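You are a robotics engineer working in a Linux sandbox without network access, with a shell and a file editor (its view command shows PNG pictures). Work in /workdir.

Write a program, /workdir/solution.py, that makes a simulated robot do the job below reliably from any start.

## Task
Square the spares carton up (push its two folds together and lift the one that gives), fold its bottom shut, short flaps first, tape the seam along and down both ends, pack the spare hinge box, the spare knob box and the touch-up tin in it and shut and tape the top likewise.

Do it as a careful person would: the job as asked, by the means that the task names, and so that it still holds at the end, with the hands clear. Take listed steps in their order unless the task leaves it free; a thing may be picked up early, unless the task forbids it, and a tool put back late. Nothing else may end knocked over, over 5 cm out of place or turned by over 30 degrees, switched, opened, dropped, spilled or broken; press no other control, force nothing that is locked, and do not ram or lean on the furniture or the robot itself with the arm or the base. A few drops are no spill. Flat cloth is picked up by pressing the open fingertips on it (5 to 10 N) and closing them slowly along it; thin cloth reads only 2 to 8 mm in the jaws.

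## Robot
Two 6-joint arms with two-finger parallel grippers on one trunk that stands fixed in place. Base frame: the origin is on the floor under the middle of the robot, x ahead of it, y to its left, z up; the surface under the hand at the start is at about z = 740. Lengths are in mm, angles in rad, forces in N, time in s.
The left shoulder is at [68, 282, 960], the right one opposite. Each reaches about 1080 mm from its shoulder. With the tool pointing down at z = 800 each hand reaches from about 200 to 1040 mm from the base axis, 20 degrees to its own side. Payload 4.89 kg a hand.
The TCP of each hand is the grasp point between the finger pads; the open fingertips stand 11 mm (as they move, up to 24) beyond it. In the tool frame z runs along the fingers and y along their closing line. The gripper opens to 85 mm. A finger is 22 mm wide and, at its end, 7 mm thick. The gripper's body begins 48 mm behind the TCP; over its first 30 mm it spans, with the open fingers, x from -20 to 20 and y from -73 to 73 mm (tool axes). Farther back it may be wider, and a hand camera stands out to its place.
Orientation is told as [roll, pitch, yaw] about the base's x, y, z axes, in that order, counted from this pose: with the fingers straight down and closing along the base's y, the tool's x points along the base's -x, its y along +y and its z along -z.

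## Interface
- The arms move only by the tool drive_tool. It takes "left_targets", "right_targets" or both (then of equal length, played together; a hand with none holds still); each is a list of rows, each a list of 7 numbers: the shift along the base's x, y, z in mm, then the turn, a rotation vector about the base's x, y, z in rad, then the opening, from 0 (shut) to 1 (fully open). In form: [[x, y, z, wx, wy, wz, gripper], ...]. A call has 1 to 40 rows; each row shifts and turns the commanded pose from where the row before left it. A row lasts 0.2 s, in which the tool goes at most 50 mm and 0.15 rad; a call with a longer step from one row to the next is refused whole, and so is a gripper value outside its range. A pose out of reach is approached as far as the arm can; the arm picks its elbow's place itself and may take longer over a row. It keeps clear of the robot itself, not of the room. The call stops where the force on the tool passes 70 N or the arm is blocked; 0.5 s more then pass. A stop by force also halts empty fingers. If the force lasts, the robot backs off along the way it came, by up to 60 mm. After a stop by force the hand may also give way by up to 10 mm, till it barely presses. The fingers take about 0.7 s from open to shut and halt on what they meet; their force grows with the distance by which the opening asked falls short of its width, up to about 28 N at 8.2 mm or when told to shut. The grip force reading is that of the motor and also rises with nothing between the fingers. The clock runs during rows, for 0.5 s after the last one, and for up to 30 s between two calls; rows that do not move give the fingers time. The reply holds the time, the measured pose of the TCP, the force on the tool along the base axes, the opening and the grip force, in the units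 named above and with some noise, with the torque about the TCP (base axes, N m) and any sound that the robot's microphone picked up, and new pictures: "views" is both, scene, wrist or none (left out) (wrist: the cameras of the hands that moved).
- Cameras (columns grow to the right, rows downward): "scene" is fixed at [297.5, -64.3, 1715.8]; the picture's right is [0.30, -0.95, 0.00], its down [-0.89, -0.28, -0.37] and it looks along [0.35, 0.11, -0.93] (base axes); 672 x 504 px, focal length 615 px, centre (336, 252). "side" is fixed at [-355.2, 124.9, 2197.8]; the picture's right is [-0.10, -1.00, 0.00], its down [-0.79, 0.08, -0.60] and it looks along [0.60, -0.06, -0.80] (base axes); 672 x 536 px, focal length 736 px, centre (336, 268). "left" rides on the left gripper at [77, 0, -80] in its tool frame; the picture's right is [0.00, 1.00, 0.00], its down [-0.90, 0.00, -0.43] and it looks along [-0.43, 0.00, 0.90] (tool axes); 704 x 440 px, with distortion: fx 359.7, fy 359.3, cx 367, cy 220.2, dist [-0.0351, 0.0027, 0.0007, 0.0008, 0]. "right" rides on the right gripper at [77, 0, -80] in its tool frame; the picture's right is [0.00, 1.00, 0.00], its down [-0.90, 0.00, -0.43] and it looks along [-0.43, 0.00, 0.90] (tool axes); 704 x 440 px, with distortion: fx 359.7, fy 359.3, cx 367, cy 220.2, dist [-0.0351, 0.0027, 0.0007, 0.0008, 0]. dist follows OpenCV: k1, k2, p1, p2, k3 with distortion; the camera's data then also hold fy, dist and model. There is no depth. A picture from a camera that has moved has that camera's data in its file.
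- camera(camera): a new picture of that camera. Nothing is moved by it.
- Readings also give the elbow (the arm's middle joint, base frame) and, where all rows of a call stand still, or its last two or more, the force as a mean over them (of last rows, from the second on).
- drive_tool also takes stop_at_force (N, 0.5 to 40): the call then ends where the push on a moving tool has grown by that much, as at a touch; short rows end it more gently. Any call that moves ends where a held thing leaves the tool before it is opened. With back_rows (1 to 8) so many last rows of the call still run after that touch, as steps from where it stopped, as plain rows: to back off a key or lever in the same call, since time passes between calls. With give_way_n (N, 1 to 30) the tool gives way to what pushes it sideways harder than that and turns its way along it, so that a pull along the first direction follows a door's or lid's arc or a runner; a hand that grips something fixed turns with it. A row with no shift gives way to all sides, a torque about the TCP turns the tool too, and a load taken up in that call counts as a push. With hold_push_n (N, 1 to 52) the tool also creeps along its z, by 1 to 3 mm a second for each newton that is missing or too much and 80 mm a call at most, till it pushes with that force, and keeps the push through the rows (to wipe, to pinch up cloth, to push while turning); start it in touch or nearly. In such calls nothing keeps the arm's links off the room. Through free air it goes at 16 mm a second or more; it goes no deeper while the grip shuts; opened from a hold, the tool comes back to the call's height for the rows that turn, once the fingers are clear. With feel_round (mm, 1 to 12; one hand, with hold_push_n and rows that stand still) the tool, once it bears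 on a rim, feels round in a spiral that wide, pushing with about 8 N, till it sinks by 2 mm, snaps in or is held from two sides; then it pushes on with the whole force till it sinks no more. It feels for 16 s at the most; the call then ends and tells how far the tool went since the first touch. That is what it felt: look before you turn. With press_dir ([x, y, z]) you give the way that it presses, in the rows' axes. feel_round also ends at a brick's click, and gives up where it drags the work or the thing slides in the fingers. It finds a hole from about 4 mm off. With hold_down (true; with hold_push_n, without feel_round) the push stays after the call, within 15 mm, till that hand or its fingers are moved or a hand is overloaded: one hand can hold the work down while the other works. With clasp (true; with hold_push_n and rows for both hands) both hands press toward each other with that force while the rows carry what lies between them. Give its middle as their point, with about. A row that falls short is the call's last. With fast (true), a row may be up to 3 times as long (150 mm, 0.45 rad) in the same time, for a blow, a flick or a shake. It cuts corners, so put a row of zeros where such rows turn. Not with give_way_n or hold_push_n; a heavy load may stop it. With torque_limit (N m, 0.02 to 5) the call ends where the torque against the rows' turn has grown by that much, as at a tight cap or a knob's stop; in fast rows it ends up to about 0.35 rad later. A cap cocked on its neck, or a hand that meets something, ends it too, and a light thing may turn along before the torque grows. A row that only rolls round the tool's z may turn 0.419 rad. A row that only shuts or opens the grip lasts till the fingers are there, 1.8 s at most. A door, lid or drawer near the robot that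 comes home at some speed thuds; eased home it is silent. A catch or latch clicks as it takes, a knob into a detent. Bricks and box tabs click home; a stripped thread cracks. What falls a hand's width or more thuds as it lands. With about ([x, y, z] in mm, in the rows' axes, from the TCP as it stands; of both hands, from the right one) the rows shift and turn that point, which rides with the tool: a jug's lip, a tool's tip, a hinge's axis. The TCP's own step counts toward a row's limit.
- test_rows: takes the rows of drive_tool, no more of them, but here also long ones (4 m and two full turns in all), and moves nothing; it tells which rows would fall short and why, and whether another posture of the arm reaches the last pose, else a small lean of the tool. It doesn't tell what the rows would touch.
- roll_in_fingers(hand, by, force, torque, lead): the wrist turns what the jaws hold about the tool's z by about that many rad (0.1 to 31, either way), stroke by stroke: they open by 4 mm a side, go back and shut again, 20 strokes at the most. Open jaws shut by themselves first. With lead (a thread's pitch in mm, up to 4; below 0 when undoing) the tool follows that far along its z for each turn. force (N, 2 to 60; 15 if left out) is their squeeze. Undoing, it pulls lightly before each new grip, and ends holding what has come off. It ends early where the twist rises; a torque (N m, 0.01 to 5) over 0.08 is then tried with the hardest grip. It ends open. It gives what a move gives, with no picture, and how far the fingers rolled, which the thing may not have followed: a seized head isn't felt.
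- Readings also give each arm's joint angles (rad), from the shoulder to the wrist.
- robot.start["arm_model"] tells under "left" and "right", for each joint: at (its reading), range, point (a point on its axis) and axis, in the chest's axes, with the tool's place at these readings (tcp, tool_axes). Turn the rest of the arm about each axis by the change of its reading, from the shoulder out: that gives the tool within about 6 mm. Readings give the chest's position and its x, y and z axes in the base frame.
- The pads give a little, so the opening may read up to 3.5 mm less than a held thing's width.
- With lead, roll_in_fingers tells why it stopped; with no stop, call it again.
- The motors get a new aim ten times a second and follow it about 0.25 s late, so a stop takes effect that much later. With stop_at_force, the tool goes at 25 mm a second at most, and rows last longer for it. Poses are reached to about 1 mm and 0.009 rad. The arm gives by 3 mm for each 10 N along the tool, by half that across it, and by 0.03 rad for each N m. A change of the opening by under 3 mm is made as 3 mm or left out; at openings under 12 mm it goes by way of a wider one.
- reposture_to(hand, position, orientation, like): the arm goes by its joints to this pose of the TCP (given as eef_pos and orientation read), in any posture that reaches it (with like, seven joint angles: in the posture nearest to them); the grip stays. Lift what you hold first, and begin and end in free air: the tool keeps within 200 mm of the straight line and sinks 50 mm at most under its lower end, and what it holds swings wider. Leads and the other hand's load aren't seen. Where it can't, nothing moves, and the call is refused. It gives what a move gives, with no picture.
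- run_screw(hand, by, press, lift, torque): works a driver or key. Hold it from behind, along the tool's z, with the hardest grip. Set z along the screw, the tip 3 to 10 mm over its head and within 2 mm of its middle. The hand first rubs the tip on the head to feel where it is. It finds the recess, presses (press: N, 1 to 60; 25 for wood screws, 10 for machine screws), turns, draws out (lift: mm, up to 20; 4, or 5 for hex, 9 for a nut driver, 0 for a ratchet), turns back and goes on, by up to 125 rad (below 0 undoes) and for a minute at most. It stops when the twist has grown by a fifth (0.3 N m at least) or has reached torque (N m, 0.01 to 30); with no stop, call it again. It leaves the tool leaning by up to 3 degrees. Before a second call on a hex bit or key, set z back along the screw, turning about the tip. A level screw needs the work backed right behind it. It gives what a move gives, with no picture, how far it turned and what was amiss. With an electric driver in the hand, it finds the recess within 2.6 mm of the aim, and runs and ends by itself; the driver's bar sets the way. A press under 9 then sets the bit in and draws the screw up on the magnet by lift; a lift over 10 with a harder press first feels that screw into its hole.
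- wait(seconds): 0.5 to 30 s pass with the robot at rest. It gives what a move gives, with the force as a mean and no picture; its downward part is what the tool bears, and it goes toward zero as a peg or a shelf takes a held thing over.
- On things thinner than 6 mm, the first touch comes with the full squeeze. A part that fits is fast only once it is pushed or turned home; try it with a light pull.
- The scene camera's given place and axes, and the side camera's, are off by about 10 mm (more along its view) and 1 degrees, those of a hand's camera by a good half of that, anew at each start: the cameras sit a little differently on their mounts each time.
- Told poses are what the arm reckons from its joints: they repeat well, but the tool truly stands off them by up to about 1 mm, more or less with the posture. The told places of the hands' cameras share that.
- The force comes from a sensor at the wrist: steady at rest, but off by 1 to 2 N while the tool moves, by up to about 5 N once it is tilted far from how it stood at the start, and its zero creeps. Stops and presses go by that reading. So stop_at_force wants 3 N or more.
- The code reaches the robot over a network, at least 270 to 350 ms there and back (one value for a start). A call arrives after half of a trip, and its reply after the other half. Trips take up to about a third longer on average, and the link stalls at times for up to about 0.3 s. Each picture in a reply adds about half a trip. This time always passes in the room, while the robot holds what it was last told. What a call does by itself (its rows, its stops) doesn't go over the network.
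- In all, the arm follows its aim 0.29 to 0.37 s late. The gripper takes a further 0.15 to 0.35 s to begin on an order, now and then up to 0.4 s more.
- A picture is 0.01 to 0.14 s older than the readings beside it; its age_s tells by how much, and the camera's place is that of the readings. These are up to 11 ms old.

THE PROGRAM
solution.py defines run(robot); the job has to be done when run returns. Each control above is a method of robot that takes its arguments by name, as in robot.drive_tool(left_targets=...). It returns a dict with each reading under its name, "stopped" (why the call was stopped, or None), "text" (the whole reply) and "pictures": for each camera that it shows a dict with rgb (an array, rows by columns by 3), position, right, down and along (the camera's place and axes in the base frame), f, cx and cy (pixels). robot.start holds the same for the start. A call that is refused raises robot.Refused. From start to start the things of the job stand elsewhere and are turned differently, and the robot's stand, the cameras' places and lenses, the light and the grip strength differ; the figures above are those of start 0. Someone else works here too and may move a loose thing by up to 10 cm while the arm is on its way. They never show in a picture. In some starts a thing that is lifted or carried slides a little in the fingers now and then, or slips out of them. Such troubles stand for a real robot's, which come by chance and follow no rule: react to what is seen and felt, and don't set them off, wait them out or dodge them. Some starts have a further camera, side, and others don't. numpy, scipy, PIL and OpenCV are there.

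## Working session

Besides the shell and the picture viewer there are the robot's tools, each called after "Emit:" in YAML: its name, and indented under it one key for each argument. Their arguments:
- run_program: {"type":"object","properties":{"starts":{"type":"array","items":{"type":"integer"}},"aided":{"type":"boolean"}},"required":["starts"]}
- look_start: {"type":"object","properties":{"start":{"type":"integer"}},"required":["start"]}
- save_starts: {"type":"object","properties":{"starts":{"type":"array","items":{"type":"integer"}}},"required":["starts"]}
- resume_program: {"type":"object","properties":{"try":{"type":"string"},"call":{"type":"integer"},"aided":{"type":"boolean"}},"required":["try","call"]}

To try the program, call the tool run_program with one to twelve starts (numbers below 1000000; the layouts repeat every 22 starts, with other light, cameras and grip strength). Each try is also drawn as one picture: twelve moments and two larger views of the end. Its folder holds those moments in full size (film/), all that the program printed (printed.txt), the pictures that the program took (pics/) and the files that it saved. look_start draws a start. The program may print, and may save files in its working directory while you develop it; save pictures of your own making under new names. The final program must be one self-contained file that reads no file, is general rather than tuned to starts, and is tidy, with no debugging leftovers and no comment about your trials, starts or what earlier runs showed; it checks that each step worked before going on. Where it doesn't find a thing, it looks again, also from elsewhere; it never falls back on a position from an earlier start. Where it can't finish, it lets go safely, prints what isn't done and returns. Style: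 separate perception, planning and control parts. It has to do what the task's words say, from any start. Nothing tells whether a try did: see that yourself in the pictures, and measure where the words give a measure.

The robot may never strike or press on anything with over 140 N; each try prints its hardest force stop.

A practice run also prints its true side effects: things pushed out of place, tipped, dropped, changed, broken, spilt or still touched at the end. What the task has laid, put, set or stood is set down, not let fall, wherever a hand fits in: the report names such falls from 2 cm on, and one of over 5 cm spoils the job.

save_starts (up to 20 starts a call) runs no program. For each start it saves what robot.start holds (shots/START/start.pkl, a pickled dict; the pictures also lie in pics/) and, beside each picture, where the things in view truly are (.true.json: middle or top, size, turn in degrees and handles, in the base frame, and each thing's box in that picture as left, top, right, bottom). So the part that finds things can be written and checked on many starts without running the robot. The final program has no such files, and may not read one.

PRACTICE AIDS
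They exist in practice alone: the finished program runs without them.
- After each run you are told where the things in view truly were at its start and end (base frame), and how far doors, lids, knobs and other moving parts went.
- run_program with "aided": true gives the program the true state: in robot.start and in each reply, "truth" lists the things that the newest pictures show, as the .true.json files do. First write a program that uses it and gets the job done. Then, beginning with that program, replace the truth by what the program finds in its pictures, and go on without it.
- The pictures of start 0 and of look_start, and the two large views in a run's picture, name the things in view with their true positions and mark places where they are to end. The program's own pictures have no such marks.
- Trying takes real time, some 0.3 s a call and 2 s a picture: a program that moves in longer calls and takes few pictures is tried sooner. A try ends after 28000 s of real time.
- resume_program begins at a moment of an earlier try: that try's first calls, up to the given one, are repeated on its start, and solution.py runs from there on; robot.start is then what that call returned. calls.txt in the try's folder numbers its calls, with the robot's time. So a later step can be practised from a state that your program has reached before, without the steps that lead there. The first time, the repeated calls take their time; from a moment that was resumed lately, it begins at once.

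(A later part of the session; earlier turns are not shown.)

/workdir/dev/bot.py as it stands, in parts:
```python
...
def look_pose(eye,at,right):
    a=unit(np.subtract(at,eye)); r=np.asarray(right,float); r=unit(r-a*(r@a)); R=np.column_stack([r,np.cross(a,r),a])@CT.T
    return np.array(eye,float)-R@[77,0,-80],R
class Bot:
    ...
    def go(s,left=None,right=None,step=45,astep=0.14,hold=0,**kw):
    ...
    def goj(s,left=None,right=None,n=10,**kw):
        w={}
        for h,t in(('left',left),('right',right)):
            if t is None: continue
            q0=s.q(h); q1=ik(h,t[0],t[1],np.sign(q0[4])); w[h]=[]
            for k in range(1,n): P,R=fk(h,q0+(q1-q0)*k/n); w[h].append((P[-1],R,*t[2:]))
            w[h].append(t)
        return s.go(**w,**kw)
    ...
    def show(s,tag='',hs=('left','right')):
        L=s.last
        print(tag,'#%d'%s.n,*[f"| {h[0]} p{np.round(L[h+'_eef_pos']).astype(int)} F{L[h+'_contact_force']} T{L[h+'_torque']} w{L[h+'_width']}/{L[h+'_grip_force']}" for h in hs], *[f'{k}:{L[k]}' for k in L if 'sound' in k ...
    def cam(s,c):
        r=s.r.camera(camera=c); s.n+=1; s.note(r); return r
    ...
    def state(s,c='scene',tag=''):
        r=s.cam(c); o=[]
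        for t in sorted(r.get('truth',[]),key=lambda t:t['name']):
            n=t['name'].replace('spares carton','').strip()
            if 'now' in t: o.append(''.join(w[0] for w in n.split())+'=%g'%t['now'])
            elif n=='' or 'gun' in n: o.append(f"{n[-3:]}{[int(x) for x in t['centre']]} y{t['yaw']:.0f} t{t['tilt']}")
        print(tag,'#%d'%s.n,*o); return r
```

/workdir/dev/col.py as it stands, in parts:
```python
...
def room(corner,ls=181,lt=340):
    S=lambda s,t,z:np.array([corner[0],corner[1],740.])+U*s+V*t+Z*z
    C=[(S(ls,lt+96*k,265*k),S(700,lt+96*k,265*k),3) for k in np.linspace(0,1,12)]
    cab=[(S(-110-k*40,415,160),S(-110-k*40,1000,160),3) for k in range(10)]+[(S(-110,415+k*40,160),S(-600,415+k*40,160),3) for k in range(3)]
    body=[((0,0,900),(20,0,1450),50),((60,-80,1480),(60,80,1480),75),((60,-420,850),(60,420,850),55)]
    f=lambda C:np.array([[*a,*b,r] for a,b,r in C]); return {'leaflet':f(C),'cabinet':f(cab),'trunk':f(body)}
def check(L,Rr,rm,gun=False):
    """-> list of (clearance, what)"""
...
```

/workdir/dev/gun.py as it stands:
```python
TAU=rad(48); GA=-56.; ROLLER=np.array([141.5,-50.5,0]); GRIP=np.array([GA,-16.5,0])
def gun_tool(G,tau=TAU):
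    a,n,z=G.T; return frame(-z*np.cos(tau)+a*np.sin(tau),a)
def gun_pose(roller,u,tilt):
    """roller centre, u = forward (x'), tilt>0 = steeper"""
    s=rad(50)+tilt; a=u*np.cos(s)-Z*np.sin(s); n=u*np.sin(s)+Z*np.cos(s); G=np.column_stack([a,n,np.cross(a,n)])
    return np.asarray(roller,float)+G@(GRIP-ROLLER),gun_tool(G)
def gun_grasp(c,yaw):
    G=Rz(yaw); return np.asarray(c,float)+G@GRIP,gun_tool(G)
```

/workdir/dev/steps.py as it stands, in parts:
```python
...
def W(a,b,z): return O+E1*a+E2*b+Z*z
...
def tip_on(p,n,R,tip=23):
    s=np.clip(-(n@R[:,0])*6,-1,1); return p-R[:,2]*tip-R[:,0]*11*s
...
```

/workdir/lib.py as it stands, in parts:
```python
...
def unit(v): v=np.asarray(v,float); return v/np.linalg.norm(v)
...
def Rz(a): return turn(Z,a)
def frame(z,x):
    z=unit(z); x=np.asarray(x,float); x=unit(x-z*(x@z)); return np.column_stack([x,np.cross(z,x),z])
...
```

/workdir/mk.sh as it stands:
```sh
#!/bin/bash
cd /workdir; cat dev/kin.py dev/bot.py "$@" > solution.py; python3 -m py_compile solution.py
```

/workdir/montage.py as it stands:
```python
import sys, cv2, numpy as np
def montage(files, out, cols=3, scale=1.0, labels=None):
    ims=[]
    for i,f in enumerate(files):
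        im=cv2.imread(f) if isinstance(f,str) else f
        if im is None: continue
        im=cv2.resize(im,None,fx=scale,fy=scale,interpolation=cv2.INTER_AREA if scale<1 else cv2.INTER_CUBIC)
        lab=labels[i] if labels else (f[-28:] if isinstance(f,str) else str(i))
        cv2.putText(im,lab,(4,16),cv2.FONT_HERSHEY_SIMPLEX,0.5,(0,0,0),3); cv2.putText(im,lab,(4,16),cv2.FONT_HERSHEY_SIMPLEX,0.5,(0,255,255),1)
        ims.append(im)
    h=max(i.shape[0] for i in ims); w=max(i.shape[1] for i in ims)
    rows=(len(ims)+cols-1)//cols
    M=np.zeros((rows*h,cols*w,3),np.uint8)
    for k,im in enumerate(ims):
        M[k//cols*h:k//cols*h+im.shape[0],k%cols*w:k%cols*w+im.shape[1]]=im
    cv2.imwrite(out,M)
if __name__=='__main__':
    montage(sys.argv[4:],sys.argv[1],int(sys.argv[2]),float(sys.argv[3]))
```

View /workdir/v/a.png

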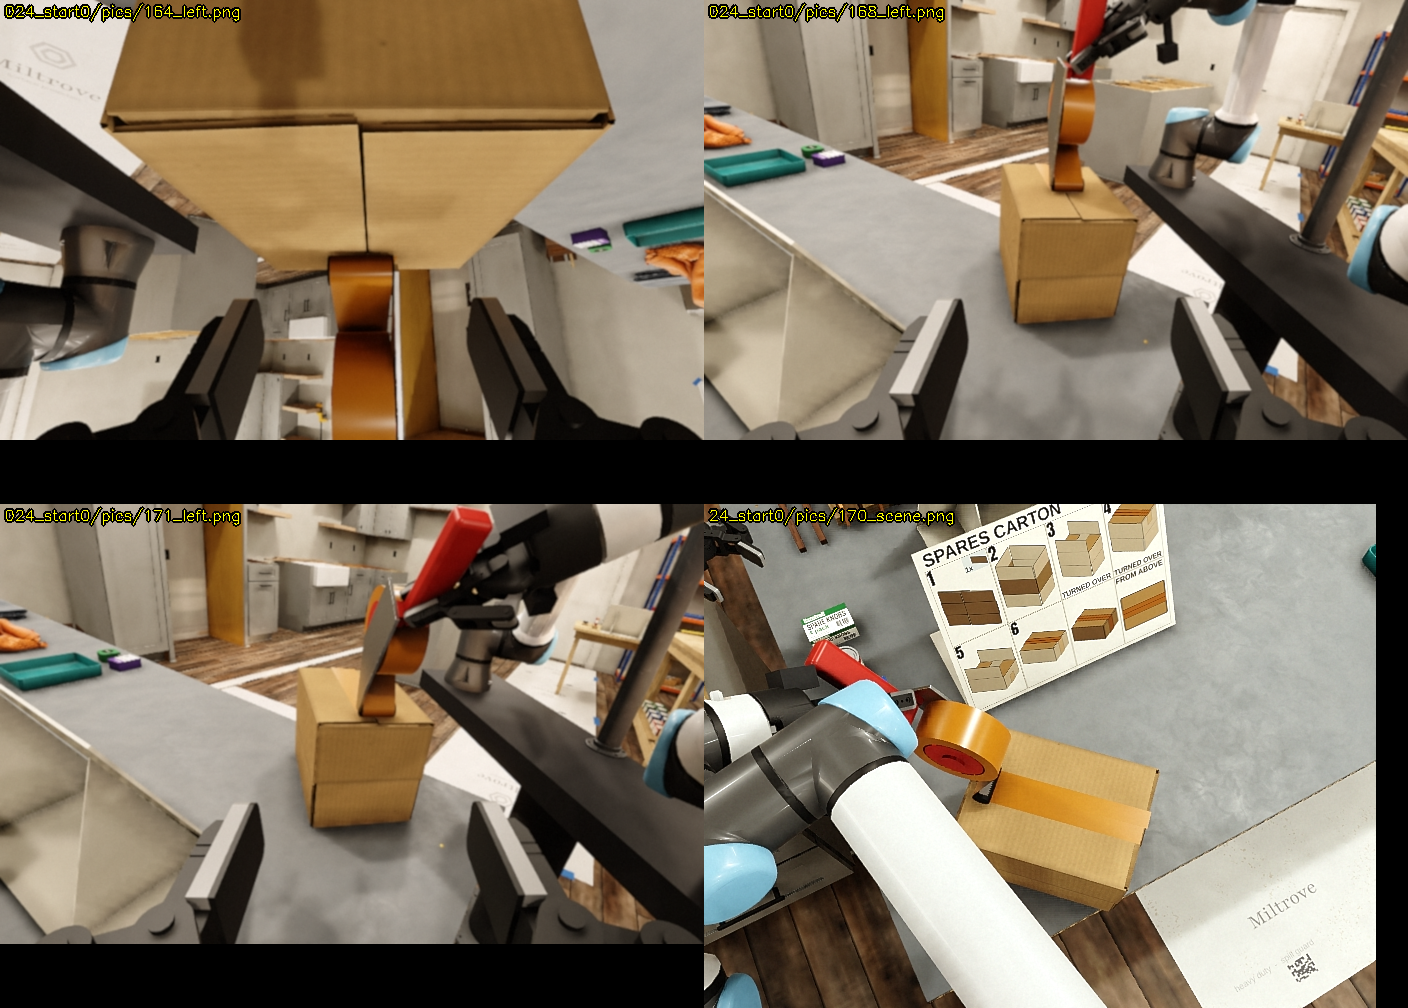

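```bash
cd /workdir && cat > dev/e17.py <<'E'
def run(robot):
    b=Bot(robot); b.g={'left':.8,'right':0}
    def G(e,z,t): return gun_pose(W(e,-1,z),E1,rad(t))
    b.cmd['right']=G(-100,197.5,0); S=lambda t:(b.show(t,['right']),b.state())
    b.go(left=look_pose([800,330,1010],W(-130,0,150),unit([-1,1,0])))
    b.go(right=[G(-122,197.5,-4),G(-130,194,-6),G(-134,188,-8),G(-135,175,-8)],step=5,astep=.05,hold=2); S('edge'); b.cam('left')
    b.go(right=[G(-135,140,-8)],step=5,hold=2); S('down'); b.cam('left')
    for t in (5,15,25,35,45):
        b.go(right=[G(-135-max(0,12*np.cos(rad(t))+25*np.sin(rad(t))-12-3),140,t)],step=5,astep=.04,hold=2); S('tilt%d'%t)
        if t in(15,45): b.cam('left')
    b.go(right=[G(-190,150,45)],step=5,hold=2); S('off'); b.cam('left')
E
./mk.sh dev/gun.py dev/steps.py dev/e17.py
```

```text
(no output)
```

Emit:
resume_program:
  try: "024_start0"
  call: 131
  aided: true

```text
start 0: the program ran to its end; ended at 308 s after 22 calls; force stops 0; side effects: sp gun is still touched; picture: runs/025_start0/film.png
truly, at the start (base frame, mm): spares carton middle [661.0, -25.0, 742.0], turned -45.0 degrees; spare hinge box middle [373.0, 82.0, 760.0], turned -129.0 degrees; spares carton inside top [630.0, -56.0, 828.0], turned -45.0 degrees; spare knob box middle [511.0, 282.0, 760.0], turned -81.0 degrees; touch-up tin middle [511.0, 137.0, 761.0], turned 68.0 degrees; spares carton back bottom flap middle [715.0, -211.0, 752.0], turned to 0.0 degrees (shut 90.0, open 0.0); spares carton back wall middle [781.0, -145.0, 752.0], turned to 178.0 degrees (shut 90.0, open 0.0); spares carton front bottom flap middle [595.0, -91.0, 742.0], turned to 0.0 degrees (shut 90.0, open 0.0); spares carton left bottom flap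 middle [573.0, -64.0, 749.0], turned to 0.0 degrees (shut 90.0, open 0.0); spares carton back top flap middle [848.0, -79.0, 752.0], turned to 0.0 degrees (shut 90.0, open 0.0); spares carton left wall middle [636.0, 0.0, 749.0], turned to 2.0 degrees (shut 90.0, open 0.0); red tape gun middle [976.0, -327.0, 769.0], turned 55.0 degrees; spares carton front top flap middle [727.0, 42.0, 742.0], turned to 0.0 degrees (shut 90.0, open 0.0); spares carton left top flap middle [700.0, 64.0, 749.0], turned to 0.0 degrees (shut 90.0, open 0.0)
truly, at the end (base frame, mm): spares carton middle [455.0, -52.0, 876.0], turned -86.0 degrees; spare hinge box middle [668.0, 382.0, 760.0], turned -45.0 degrees; spares carton inside top [541.0, -47.0, 921.0], turned -86.0 degrees; spare knob box middle [794.0, 509.0, 760.0], turned -45.0 degrees; touch-up tin middle [731.0, 446.0, 761.0], turned 69.0 degrees; red tape gun middle [515.0, 129.0, 1022.0], turned 162.0 degrees; spares carton left bottom flap middle [535.0, 29.0, 920.0], turned to 95.0 degrees (shut 90.0, open 0.0); spares carton left wall middle [534.0, 72.0, 876.0], turned to 88.2 degrees (shut 90.0, open 0.0); spares carton front bottom flap middle [498.0, -50.0, 927.0], turned to 90.4 degrees (shut 90.0, open 0.0); spares carton back bottom flap middle [585.0, -49.0, 927.0], turned to 90.4 degrees (shut 90.0, open 0.0); spares carton back wall middle [628.0, -47.0, 876.0], turned to 91.8 degrees (shut 90.0, open 0.0); spares carton left top flap middle [534.0, 72.0, 787.0], turned to -0.0 degrees (shut 90.0, open 0.0); spares carton right bottom flap middle [547.0, -128.0, 919.0], turned to 95.8 degrees (shut 90.0, open 0.0); carton leaflet middle [925.0, 119.0, 873.0], turned -45.0 degrees; spares carton back top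 flap middle [629.0, -47.0, 783.0], turned to -1.1 degrees (shut 90.0, open 0.0); spares carton front top flap middle [456.0, -52.0, 783.0], turned to 1.5 degrees (shut 90.0, open 0.0)
truly, parts that move: spares carton back bottom flap turns from 90 (shut) to 0 (open) degrees: 0 at the start, 0 to 90.4 on the way, 90.4 at the end; spares carton back wall turns from 90 (shut) to 0 (open) degrees: 178 at the start, 91.7 to 178 on the way, 91.8 at the end; spares carton front bottom flap turns from 90 (shut) to 0 (open) degrees: 0 at the start, 0 to 90.4 on the way, 90.4 at the end; spares carton left bottom flap turns from 90 (shut) to 0 (open) degrees: 0 at the start, 0 to 95 on the way, 95 at the end; spares carton back top flap turns from 90 (shut) to 0 (open) degrees: 0 at the start, -3.9 to 1.4 on the way, -1.1 at the end; spares carton left wall turns from 90 (shut) to 0 (open) degrees: 2 at the start, 2 to 88.3 on the way, 88.2 at the end; spares carton front top flap turns from 90 (shut) to 0 (open) degrees: 0 at the start, 0 to 7.6 on the way, 1.5 at the end; spares carton left top flap turns from 90 (shut) to 0 (open) degrees: 0 at the start, 0 to 0 on the way, -0 at the end
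WARN reach left [730.27 278.09 940.92] -9
off left [-18.87  60.41  37.78]
off right [  0.39 -17.1   26.18]
edge #2 | r p[ 539  241 1099] F[-0.5, -1.3, 4.6] T[-0.48, 0.26, 0.07] w22.8/27.3 heard:rip
 #3 gun[539, 190, 1074] y-91 t89 [455, 2, 876] y-89 t90 bbf=90.4 bw=91.8 fbf=90.4 ftf=0.5 lbf=95 ltf=-0 lw=88.2 rbf=95.8 rw=88.2
off right [  0.49 -16.8   61.38]
down #5 | r p[ 539  241 1099] F[-0.4, -0.5, 5.1] T[-0.43, 0.29, 0.01] w22.8/27.1
 #6 gun[539, 190, 1074] y-90 t89 [455, 2, 876] y-89 t90 bbf=90.4 btf=1.4 bw=91.8 fbf=90.4 ftf=0.5 lbf=95 ltf=-0 lw=88.2 rbf=95.8
off right [-0.91 19.59 36.02]
tilt5 #8 | r p[ 538  239 1097] F[0.0, 2.5, 12.5] T[-1.04, 0.13, 0.04] w22.8/28.2
 #9 gun[538, 187, 1073] y-90 t89 [455, 2, 876] y-89 t90 bbf=90.4 btf=1.3 bw=91.8 fbf=90.4 ftf=0.6 lbf=95 ltf=-0 lw=88.2 rbf=95.8
tilt15 #10 | r p[ 540  190 1068] F[-0.2, -0.5, -3.0] T[0.3, 0.05, 0.04] w22.1/28.3 heard:rip, snap
 #11 gun[520, 151, 1019] y-124 t77 [460, -14, 876] y-89 t90 bbf=90.4 btf=-0.3 bw=91.8 fbf=90.4 ftf=1 lbf=95 ltf=-0 lw=88.2 rbf=95.8
tilt25 #13 | r p[ 540  159 1075] F[-0.3, 0.2, -2.1] T[0.26, 0.08, 0.01] w22.1/27.2
 #14 gun[520, 129, 1020] y-140 t76 [459, -27, 876] y-88 t90 bbf=90.4 btf=-0.3 bw=91.8 fbf=90.4 ftf=1 lbf=95 ltf=-0 lw=88.2 rbf=95.8
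tilt35 #15 | r p[ 540  127 1076] F[-0.5, 0.8, 0.3] T[0.18, 0.14, 0.0] w22.1/27.8
 #16 gun[520, 107, 1016] y-170 t76 [460, -50, 876] y-87 t90 bbf=90.4 btf=-0.3 bw=91.8 fbf=90.4 ftf=1 lbf=95 ltf=-0 lw=88.2 rbf=95.8
tilt45 #17 | r p[ 540   96 1078] F[1.5, 5.7, 15.5] T[0.54, 0.45, -0.14] w22.3/27.8
 #18 gun[513, 88, 1020] y159 t67 [450, -51, 876] y-87 t90 bbf=90.4 btf=-3.9 bw=91.8 fbf=90.4 ftf=7.5 lbf=95 ltf=-0 lw=88.2 rbf=95.8 rw=88.2
off #20 | r p[ 540  139 1079] F[-0.8, -1.3, -2.8] T[0.18, -0.08, 0.11] w22.1/28.0
 #21 gun[515, 129, 1022] y162 t68 [455, -52, 876] y-86 t90 bbf=90.4 btf=-1.1 bw=91.8 fbf=90.4 ftf=1.5 lbf=95 ltf=-0 lw=88.2 rbf=95.8
```

```bash
cd /workdir && python3 montage.py v/a.png 2 1.0 $(ls runs/025_start0/pics/*left.png | tail -4)
```

```text
(no output)
```

View /workdir/v/a.png

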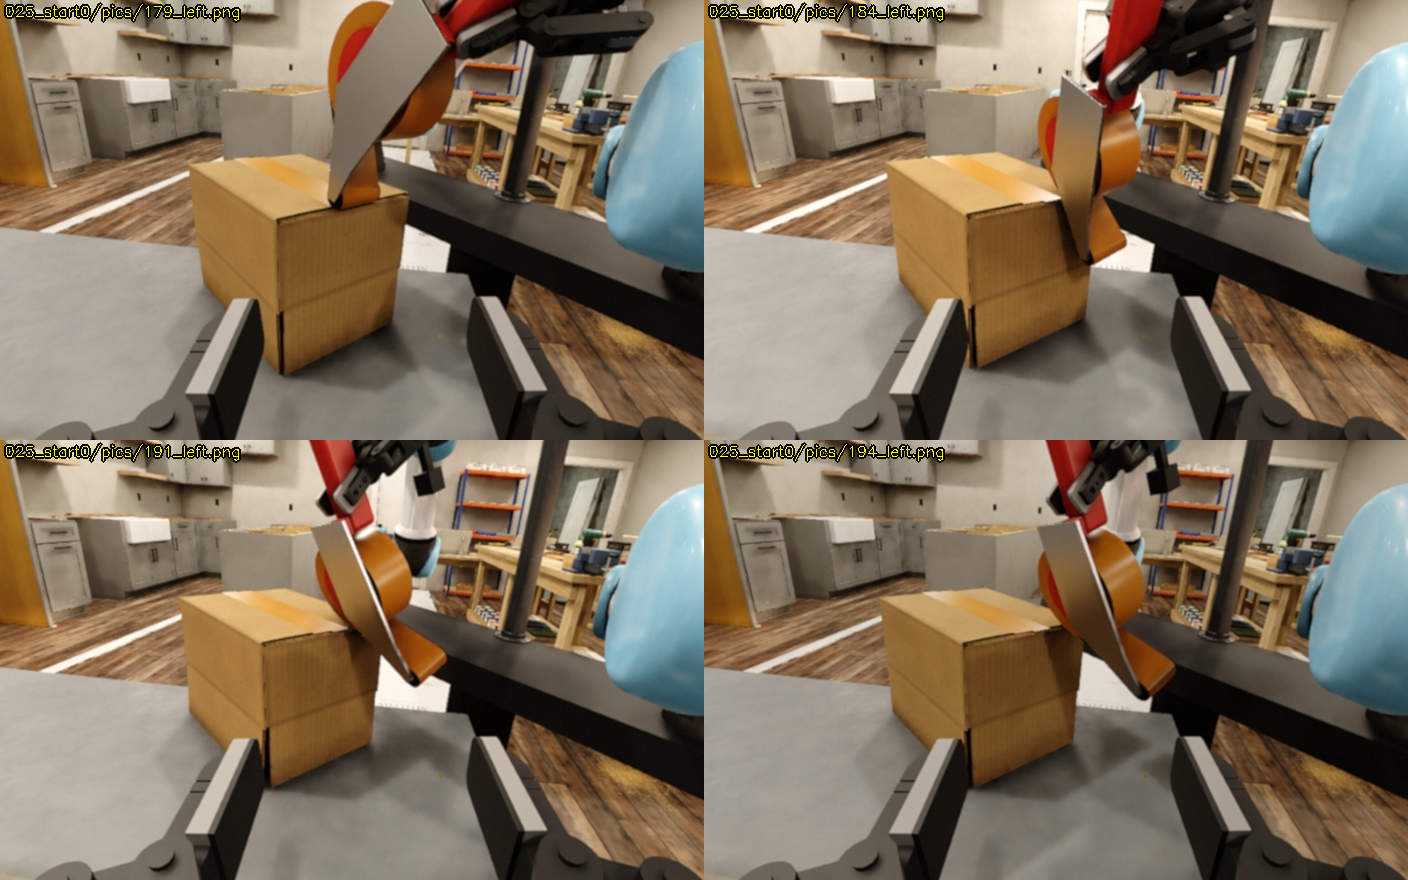

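```bash
cd /workdir; cat > dev/e17.py <<'E'
def run(robot):
    b=Bot(robot); b.g={'left':.8,'right':0}
    def G(e,z,t): return gun_pose(W(e,-1,z),E1,rad(t))
    b.cmd['right']=G(-100,197.5,0); S=lambda t:(b.show(t,['right']),b.state())
    b.goj(left=(np.array([250,900,1150.]),frame(-Z,-Y)))
    b.go(right=[G(-122,197.5,-4),G(-130,194,-6),G(-134,188,-7),G(-134,175,-7)],step=5,astep=.05,hold=2); S('edge')
    b.go(right=[G(-132,155,-7)],step=5,hold=2); S('down')
    b.go(right=[G(-130,135,-7)],step=5,hold=2); S('down')
    for t in (0,5,10,15):
        b.go(right=[G(-130,135,t)],step=5,astep=.04,hold=2); S('tilt%d'%t)
        if 'snap' in str(b.last.get('heard')): break
    b.go(right=[G(-170,150,t),G(-170,250,t),G(100,330,45)],step=15,hold=2); S('off')
    b.goj(left=look_pose([600,400,1080],W(-125,0,150),X)); b.cam('left')
E
./mk.sh dev/gun.py dev/steps.py dev/e17.py
```

```text
(no output)
```

Emit:
resume_program:
  try: "024_start0"
  call: 131
  aided: true

```text
start 0: the program ran to its end; ended at 320 s after 17 calls; force stops 0; side effects: sp gun is still touched; picture: runs/026_start0/film.png
truly, at the start (base frame, mm): spares carton middle [661.0, -25.0, 742.0], turned -45.0 degrees; spare hinge box middle [373.0, 82.0, 760.0], turned -129.0 degrees; spares carton inside top [630.0, -56.0, 828.0], turned -45.0 degrees; spare knob box middle [511.0, 282.0, 760.0], turned -81.0 degrees; touch-up tin middle [511.0, 137.0, 761.0], turned 68.0 degrees; spares carton back bottom flap middle [715.0, -211.0, 752.0], turned to 0.0 degrees (shut 90.0, open 0.0); spares carton back wall middle [781.0, -145.0, 752.0], turned to 178.0 degrees (shut 90.0, open 0.0); spares carton front bottom flap middle [595.0, -91.0, 742.0], turned to 0.0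 degrees (shut 90.0, open 0.0); spares carton left bottom flap middle [573.0, -64.0, 749.0], turned to 0.0 degrees (shut 90.0, open 0.0); spares carton back top flap middle [848.0, -79.0, 752.0], turned to 0.0 degrees (shut 90.0, open 0.0); spares carton left wall middle [636.0, 0.0, 749.0], turned to 2.0 degrees (shut 90.0, open 0.0); red tape gun middle [976.0, -327.0, 769.0], turned 55.0 degrees; spares carton front top flap middle [727.0, 42.0, 742.0], turned to 0.0 degrees (shut 90.0, open 0.0); spares carton left top flap middle [700.0, 64.0, 749.0], turned to 0.0 degrees (shut 90.0, open 0.0)
truly, at the end (base frame, mm): spares carton middle [454.0, -12.0, 876.0], turned -88.0 degrees; spare hinge box middle [668.0, 382.0, 760.0], turned -45.0 degrees; spares carton inside top [541.0, -9.0, 921.0], turned -88.0 degrees; spare knob box middle [794.0, 509.0, 760.0], turned -45.0 degrees; touch-up tin middle [731.0, 446.0, 761.0], turned 69.0 degrees; red tape gun middle [540.0, -166.0, 1207.0], turned 93.0 degrees; spares carton left wall middle [537.0, 110.0, 876.0], turned to 88.2 degrees (shut 90.0, open 0.0); spares carton left bottom flap middle [537.0, 67.0, 920.0], turned to 94.8 degrees (shut 90.0, open 0.0); spares carton left top flap middle [537.0, 110.0, 787.0], turned to -0.0 degrees (shut 90.0, open 0.0); spares carton back bottom flap middle [584.0, -13.0, 927.0], turned to 90.4 degrees (shut 90.0, open 0.0); spares carton front bottom flap middle [497.0, -11.0, 927.0], turned to 90.4 degrees (shut 90.0, open 0.0); spares carton right bottom flap middle [545.0, -91.0, 919.0], turned to 95.8 degrees (shut 90.0, open 0.0); spares carton back wall middle [628.0, -11.0, 876.0], turned to 91.8 degrees (shut 90.0, open 0.0); spares carton right wall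 middle [545.0, -134.0, 876.0], turned to 88.2 degrees (shut 90.0, open 0.0); spares carton back top flap middle [627.0, -12.0, 783.0], turned to 1.3 degrees (shut 90.0, open 0.0); spares carton front top flap middle [454.0, -12.0, 783.0], turned to 0.5 degrees (shut 90.0, open 0.0)
truly, parts that move: spares carton back bottom flap turns from 90 (shut) to 0 (open) degrees: 0 at the start, 0 to 90.4 on the way, 90.4 at the end; spares carton back wall turns from 90 (shut) to 0 (open) degrees: 178 at the start, 91.8 to 178 on the way, 91.8 at the end; spares carton front bottom flap turns from 90 (shut) to 0 (open) degrees: 0 at the start, 0 to 90.4 on the way, 90.4 at the end; spares carton left bottom flap turns from 90 (shut) to 0 (open) degrees: 0 at the start, 0 to 95 on the way, 94.8 at the end; spares carton back top flap turns from 90 (shut) to 0 (open) degrees: 0 at the start, 0 to 1.4 on the way, 1.3 at the end; spares carton left wall turns from 90 (shut) to 0 (open) degrees: 2 at the start, 2 to 88.2 on the way, 88.2 at the end; spares carton front top flap turns from 90 (shut) to 0 (open) degrees: 0 at the start, 0 to 0.5 on the way, 0.5 at the end; spares carton left top flap turns from 90 (shut) to 0 (open) degrees: 0 at the start, 0 to 0 on the way, -0 at the end
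edge #2 | r p[ 539  255 1074] F[-0.3, -0.3, -2.7] T[0.39, 0.19, 0.02] w22.8/27.6 heard:rip
 #3 gun[539, 203, 1049] y-90 t89 [455, -1, 876] y-89 t90 bbf=90.4 btf=1.4 bw=91.8 fbf=90.4 ftf=0.5 lbf=94.9 ltf=-0 lw=88.2 rbf=95.8 rw=88.2
down #4 | r p[ 540  252 1054] F[-0.3, 0.3, -2.8] T[0.4, 0.19, 0.0] w22.8/27.4
 #5 gun[540, 201, 1029] y-90 t89 [454, -3, 876] y-89 t90 bbf=90.4 btf=1.4 bw=91.8 fbf=90.4 ftf=0.5 lbf=94.9 ltf=-0 lw=88.2 rbf=95.8 rw=88.2
down #6 | r p[ 540  250 1034] F[0.2, 0.1, -2.7] T[0.37, 0.23, -0.04] w22.8/27.9
 #7 gun[539, 199, 1009] y-90 t89 [454, -6, 876] y-88 t90 bbf=90.4 btf=1.3 bw=91.8 fbf=90.4 ftf=0.5 lbf=94.9 ltf=-0 lw=88.2 rbf=95.8 rw=88.2
tilt0 #8 | r p[ 539  229 1047] F[-0.1, 0.5, -3.0] T[0.29, 0.17, -0.05] w22.8/27.4
 #9 gun[539, 182, 1016] y-91 t90 [454, -8, 876] y-88 t90 bbf=90.4 btf=1.3 bw=91.8 fbf=90.4 ftf=0.5 lbf=94.9 ltf=-0 lw=88.2 rbf=95.8 rw=88.2
tilt5 #10 | r p[ 540  214 1056] F[-0.3, 0.1, -3.0] T[0.35, 0.14, 0.02] w22.8/27.2
 #11 gun[539, 169, 1021] y-91 t89 [454, -10, 876] y-88 t90 bbf=90.4 btf=1.3 bw=91.8 fbf=90.4 ftf=0.5 lbf=94.8 ltf=-0 lw=88.2 rbf=95.8 rw=88.2
tilt10 #12 | r p[ 539  198 1062] F[-0.4, 0.6, -3.0] T[0.28, 0.13, -0.03] w22.8/28.0 heard:snap
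 #13 gun[539, 156, 1023] y-91 t89 [454, -12, 876] y-88 t90 bbf=90.4 btf=1.3 bw=91.8 fbf=90.4 ftf=0.5 lbf=94.8 ltf=-0 lw=88.2 rbf=95.8 rw=88.2
off #14 | r p[ 540 -154 1263] F[-0.7, -0.2, -2.8] T[0.08, 0.1, 0.01] w22.8/27.7
 #15 gun[540, -166, 1207] y93 t90 rbctd=0 [454, -12, 876] y-88 t90 bbf=90.4 bw=91.8 fbf=90.4 lbf=94.8 rbf=95.8 rw=88.2
```

```bash
cd /workdir && ls runs/026_start0/pics | tail -6; python3 montage.py v/a.png 2 1.0 $(ls runs/026_start0/pics/*left.png | tail -1) $(ls runs/026_start0/pics/*scene.png | tail -1); tail -3 runs/026_start0/calls.txt
```

```text
187_scene.json
187_scene.png
189_scene.json
189_scene.png
191_left.json
191_left.png
146 311.7 s camera
147 318.8 s drive_tool
148 319.2 s camera
```

View /workdir/v/a.png

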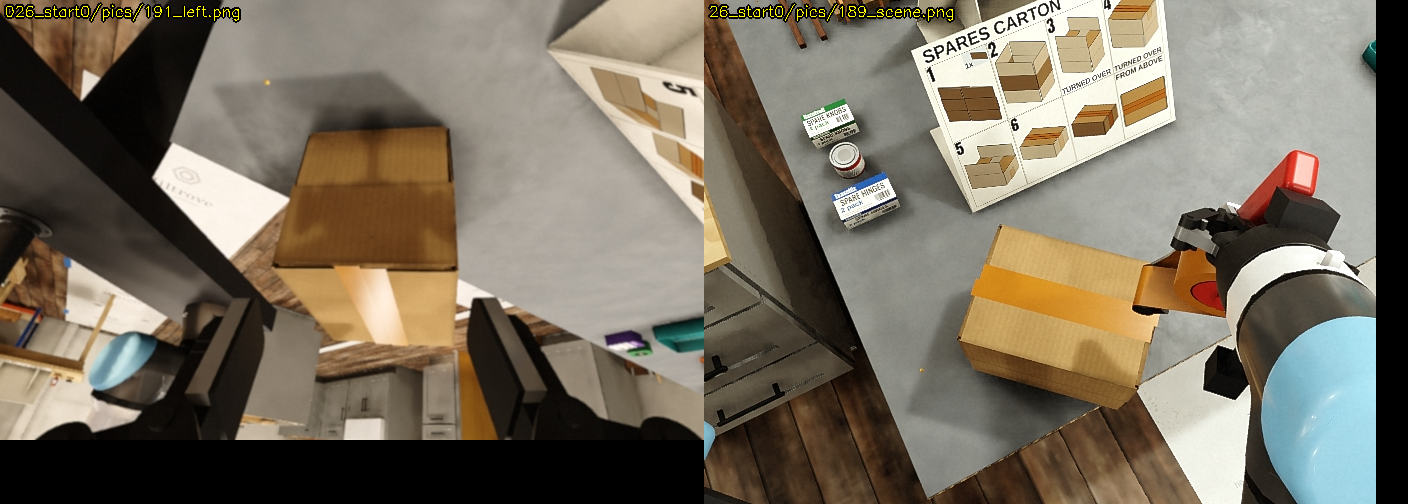

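```bash
cd /workdir
cat > /tmp/t.py <<'E'
for f in 'kin gun steps col'.split(): exec(open(f'/workdir/dev/{f}.py').read())
import itertools
CS=[(250,91),(202,-7),(284,-81),(320,38),(390,35),(342,-87),(373,-4)]
def ev(cn,psi,s,t,verbose=False):
    O=np.array([*cn,740.])+U*s+V*t; E1=Rz(rad(psi))@X; E2=np.cross(Z,E1); W=lambda a,b,z:O+E1*a+E2*b+Z*z; rm=room(cn)
    G=lambda e,z,t:gun_pose(W(e,0,z),E1,rad(t))
    def far(az,el,e1,top):
        d=(E2*np.cos(rad(az))-E1*np.sin(rad(az)))*np.cos(rad(el))+Z*np.sin(rad(el)); R=frame(-d,Z); return (tip_on(W(e1,62,top),Z,R,20),R)
    best=(-9999,)
    for az,el,e1 in itertools.product((0,30,55),(45,62),(0,)):
        r=[]
        for top in (190,105):
            for g in ((60,top+8,45),(0,top+8,20),(-125,top+5,-12),(-130,top-60,-12),(-130,top-60,12)): r.append(check(far(az,el,e1,top),G(*g),rm,True)[0])
            r.append(check(None,G(130,top-60,60),rm,True)[0])
        best=max(best,(*min(r),az,el,e1))
    return O,best
for psi in (-65,-55,-45,-35):
  for xc in (560,620,680):
    print(psi,xc,end=': ')
    for cn in CS:
        t=140; s=(xc-cn[0])*2**.5-t; O,b=ev(cn,psi,s,t); print(f'{b[0]:.0f}({b[1][:18]},{b[2]},{b[3]})',end=' ')
    print(flush=True)
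E
time python3 /tmp/t.py
```

```text
-65 560: -37(L upper-R w3,55,45) -15(L cam-gun1,55,45) -15(L cam-gun1,55,45) -35(L upper-R w2,55,45) -43(L cam-gun1,55,62) -34(L upper-R w3,55,45) -37(L upper-R w2,55,45) 
-65 620: -32(L upper-R w3,55,45) -26(L upper-R w2,30,45) -15(L cam-gun1,55,45) -30(L upper-R w3,55,45) -20(L upper-R w2,55,45) -20(L upper-R w3,55,45) -29(L upper-R w3,55,45) 
-65 680: -40(L upper-R w3,55,45) -43(L cam-gun1,55,62) -43(L cam-gun1,55,62) -40(L upper-R w3,55,45) -29(L upper-R w3,55,45) -18(L upper-R w3,55,45) -38(L upper-R w3,55,45) 
-55 560: -43(L cam-gun1,55,62) -14(L cam-gun1,0,45) -13(L cam-gun1,30,45) -44(L upper-R w3,55,62) -43(L cam-gun1,55,62) -13(L cam-gun1,30,45) -47(L upper-R w3,55,62) 
-55 620: -15(L cam-gun1,55,45) -18(left w1-leaflet,30,45) -13(L cam-gun1,30,45) -15(L cam-gun1,55,45) -40(L upper-R w3,55,45) -13(L cam-gun1,30,45) -20(L upper-R w3,55,45) 
-55 680: -13(L cam-gun1,30,45) -21(left w1-leaflet,30,45) -21(left w1-leaflet,30,45) -14(L upper-R w2,30,45) -18(L upper-R w3,55,45) -13(L cam-gun1,30,45) -15(L cam-gun1,55,45) 
-45 560: -13(L cam-gun1,30,45) -13(L cam-gun1,30,45) -13(L cam-gun1,30,45) -13(L cam-gun1,30,45) -52(L upper-R w3,55,62) -13(L cam-gun1,30,45) -13(L cam-gun1,30,45) 
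-45 620: -13(L cam-gun1,30,45) -14(L cam-gun1,0,45) -13(L cam-gun1,30,45) -13(L cam-gun1,30,45) -13(L cam-gun1,30,45) -13(L cam-gun1,30,45) -13(L cam-gun1,30,45) 
-45 680: -14(L cam-gun1,0,45) -35(left w1-leaflet,55,45) -18(left w1-leaflet,55,45) -13(L cam-gun1,30,45) -13(L cam-gun1,30,45) -13(L cam-gun1,30,45) -13(L cam-gun1,30,45) 
-35 560: -13(L cam-gun1,30,45) -13(L cam-gun1,30,45) -13(L cam-gun1,30,45) -13(L cam-gun1,30,45) -13(L cam-gun1,30,45) -13(L cam-gun1,30,45) -13(L cam-gun1,30,45) 
-35 620: -13(L cam-gun1,30,45) -14(L cam-gun1,0,45) -13(L cam-gun1,30,45) -13(L cam-gun1,30,45) -13(L cam-gun1,30,45) -13(L cam-gun1,30,45) -13(L cam-gun1,30,45) 
-35 680: -14(L cam-gun1,0,45) -15(L cam-gun1,55,45) -15(L cam-gun1,55,45) -13(L cam-gun1,30,45) -13(L cam-gun1,30,45) -13(L cam-gun1,30,45) -13(L cam-gun1,30,45) 
real	0m10.210s
user	0m10.232s
sys	0m0.080s
```

```bash
cd /workdir; ls; ls dev runs; cat mk.sh
```

```text
__pycache__
dev
gunpos.json
lib.py
mk.sh
montage.py
pics
runs
shots
solution.py
start0
v
dev:
base0.py
bot.py
cam.py
col.py
e1.py
e10.py
e11.py
e12.py
e13.py
e14.py
e15.py
e16.py
e17.py
e2.py
e3.py
e4.py
e5.py
e6.py
e7.py
e8.py
e9.py
gun.py
kin.py
steps.py

runs:
003_start0
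004_start0
005_start0
006_start0
007_start0
008_start0
009_start0
010_start0
011_start0
012_start0
013_start0
014_start0
015_start0
016_start0
017_start0
018_start0
019_start0
020_start0
021_start0
022_start0
023_start0
024_start0
025_start0
026_start0
#!/bin/bash
cd /workdir; cat dev/kin.py dev/bot.py "$@" > solution.py; python3 -m py_compile solution.py
```

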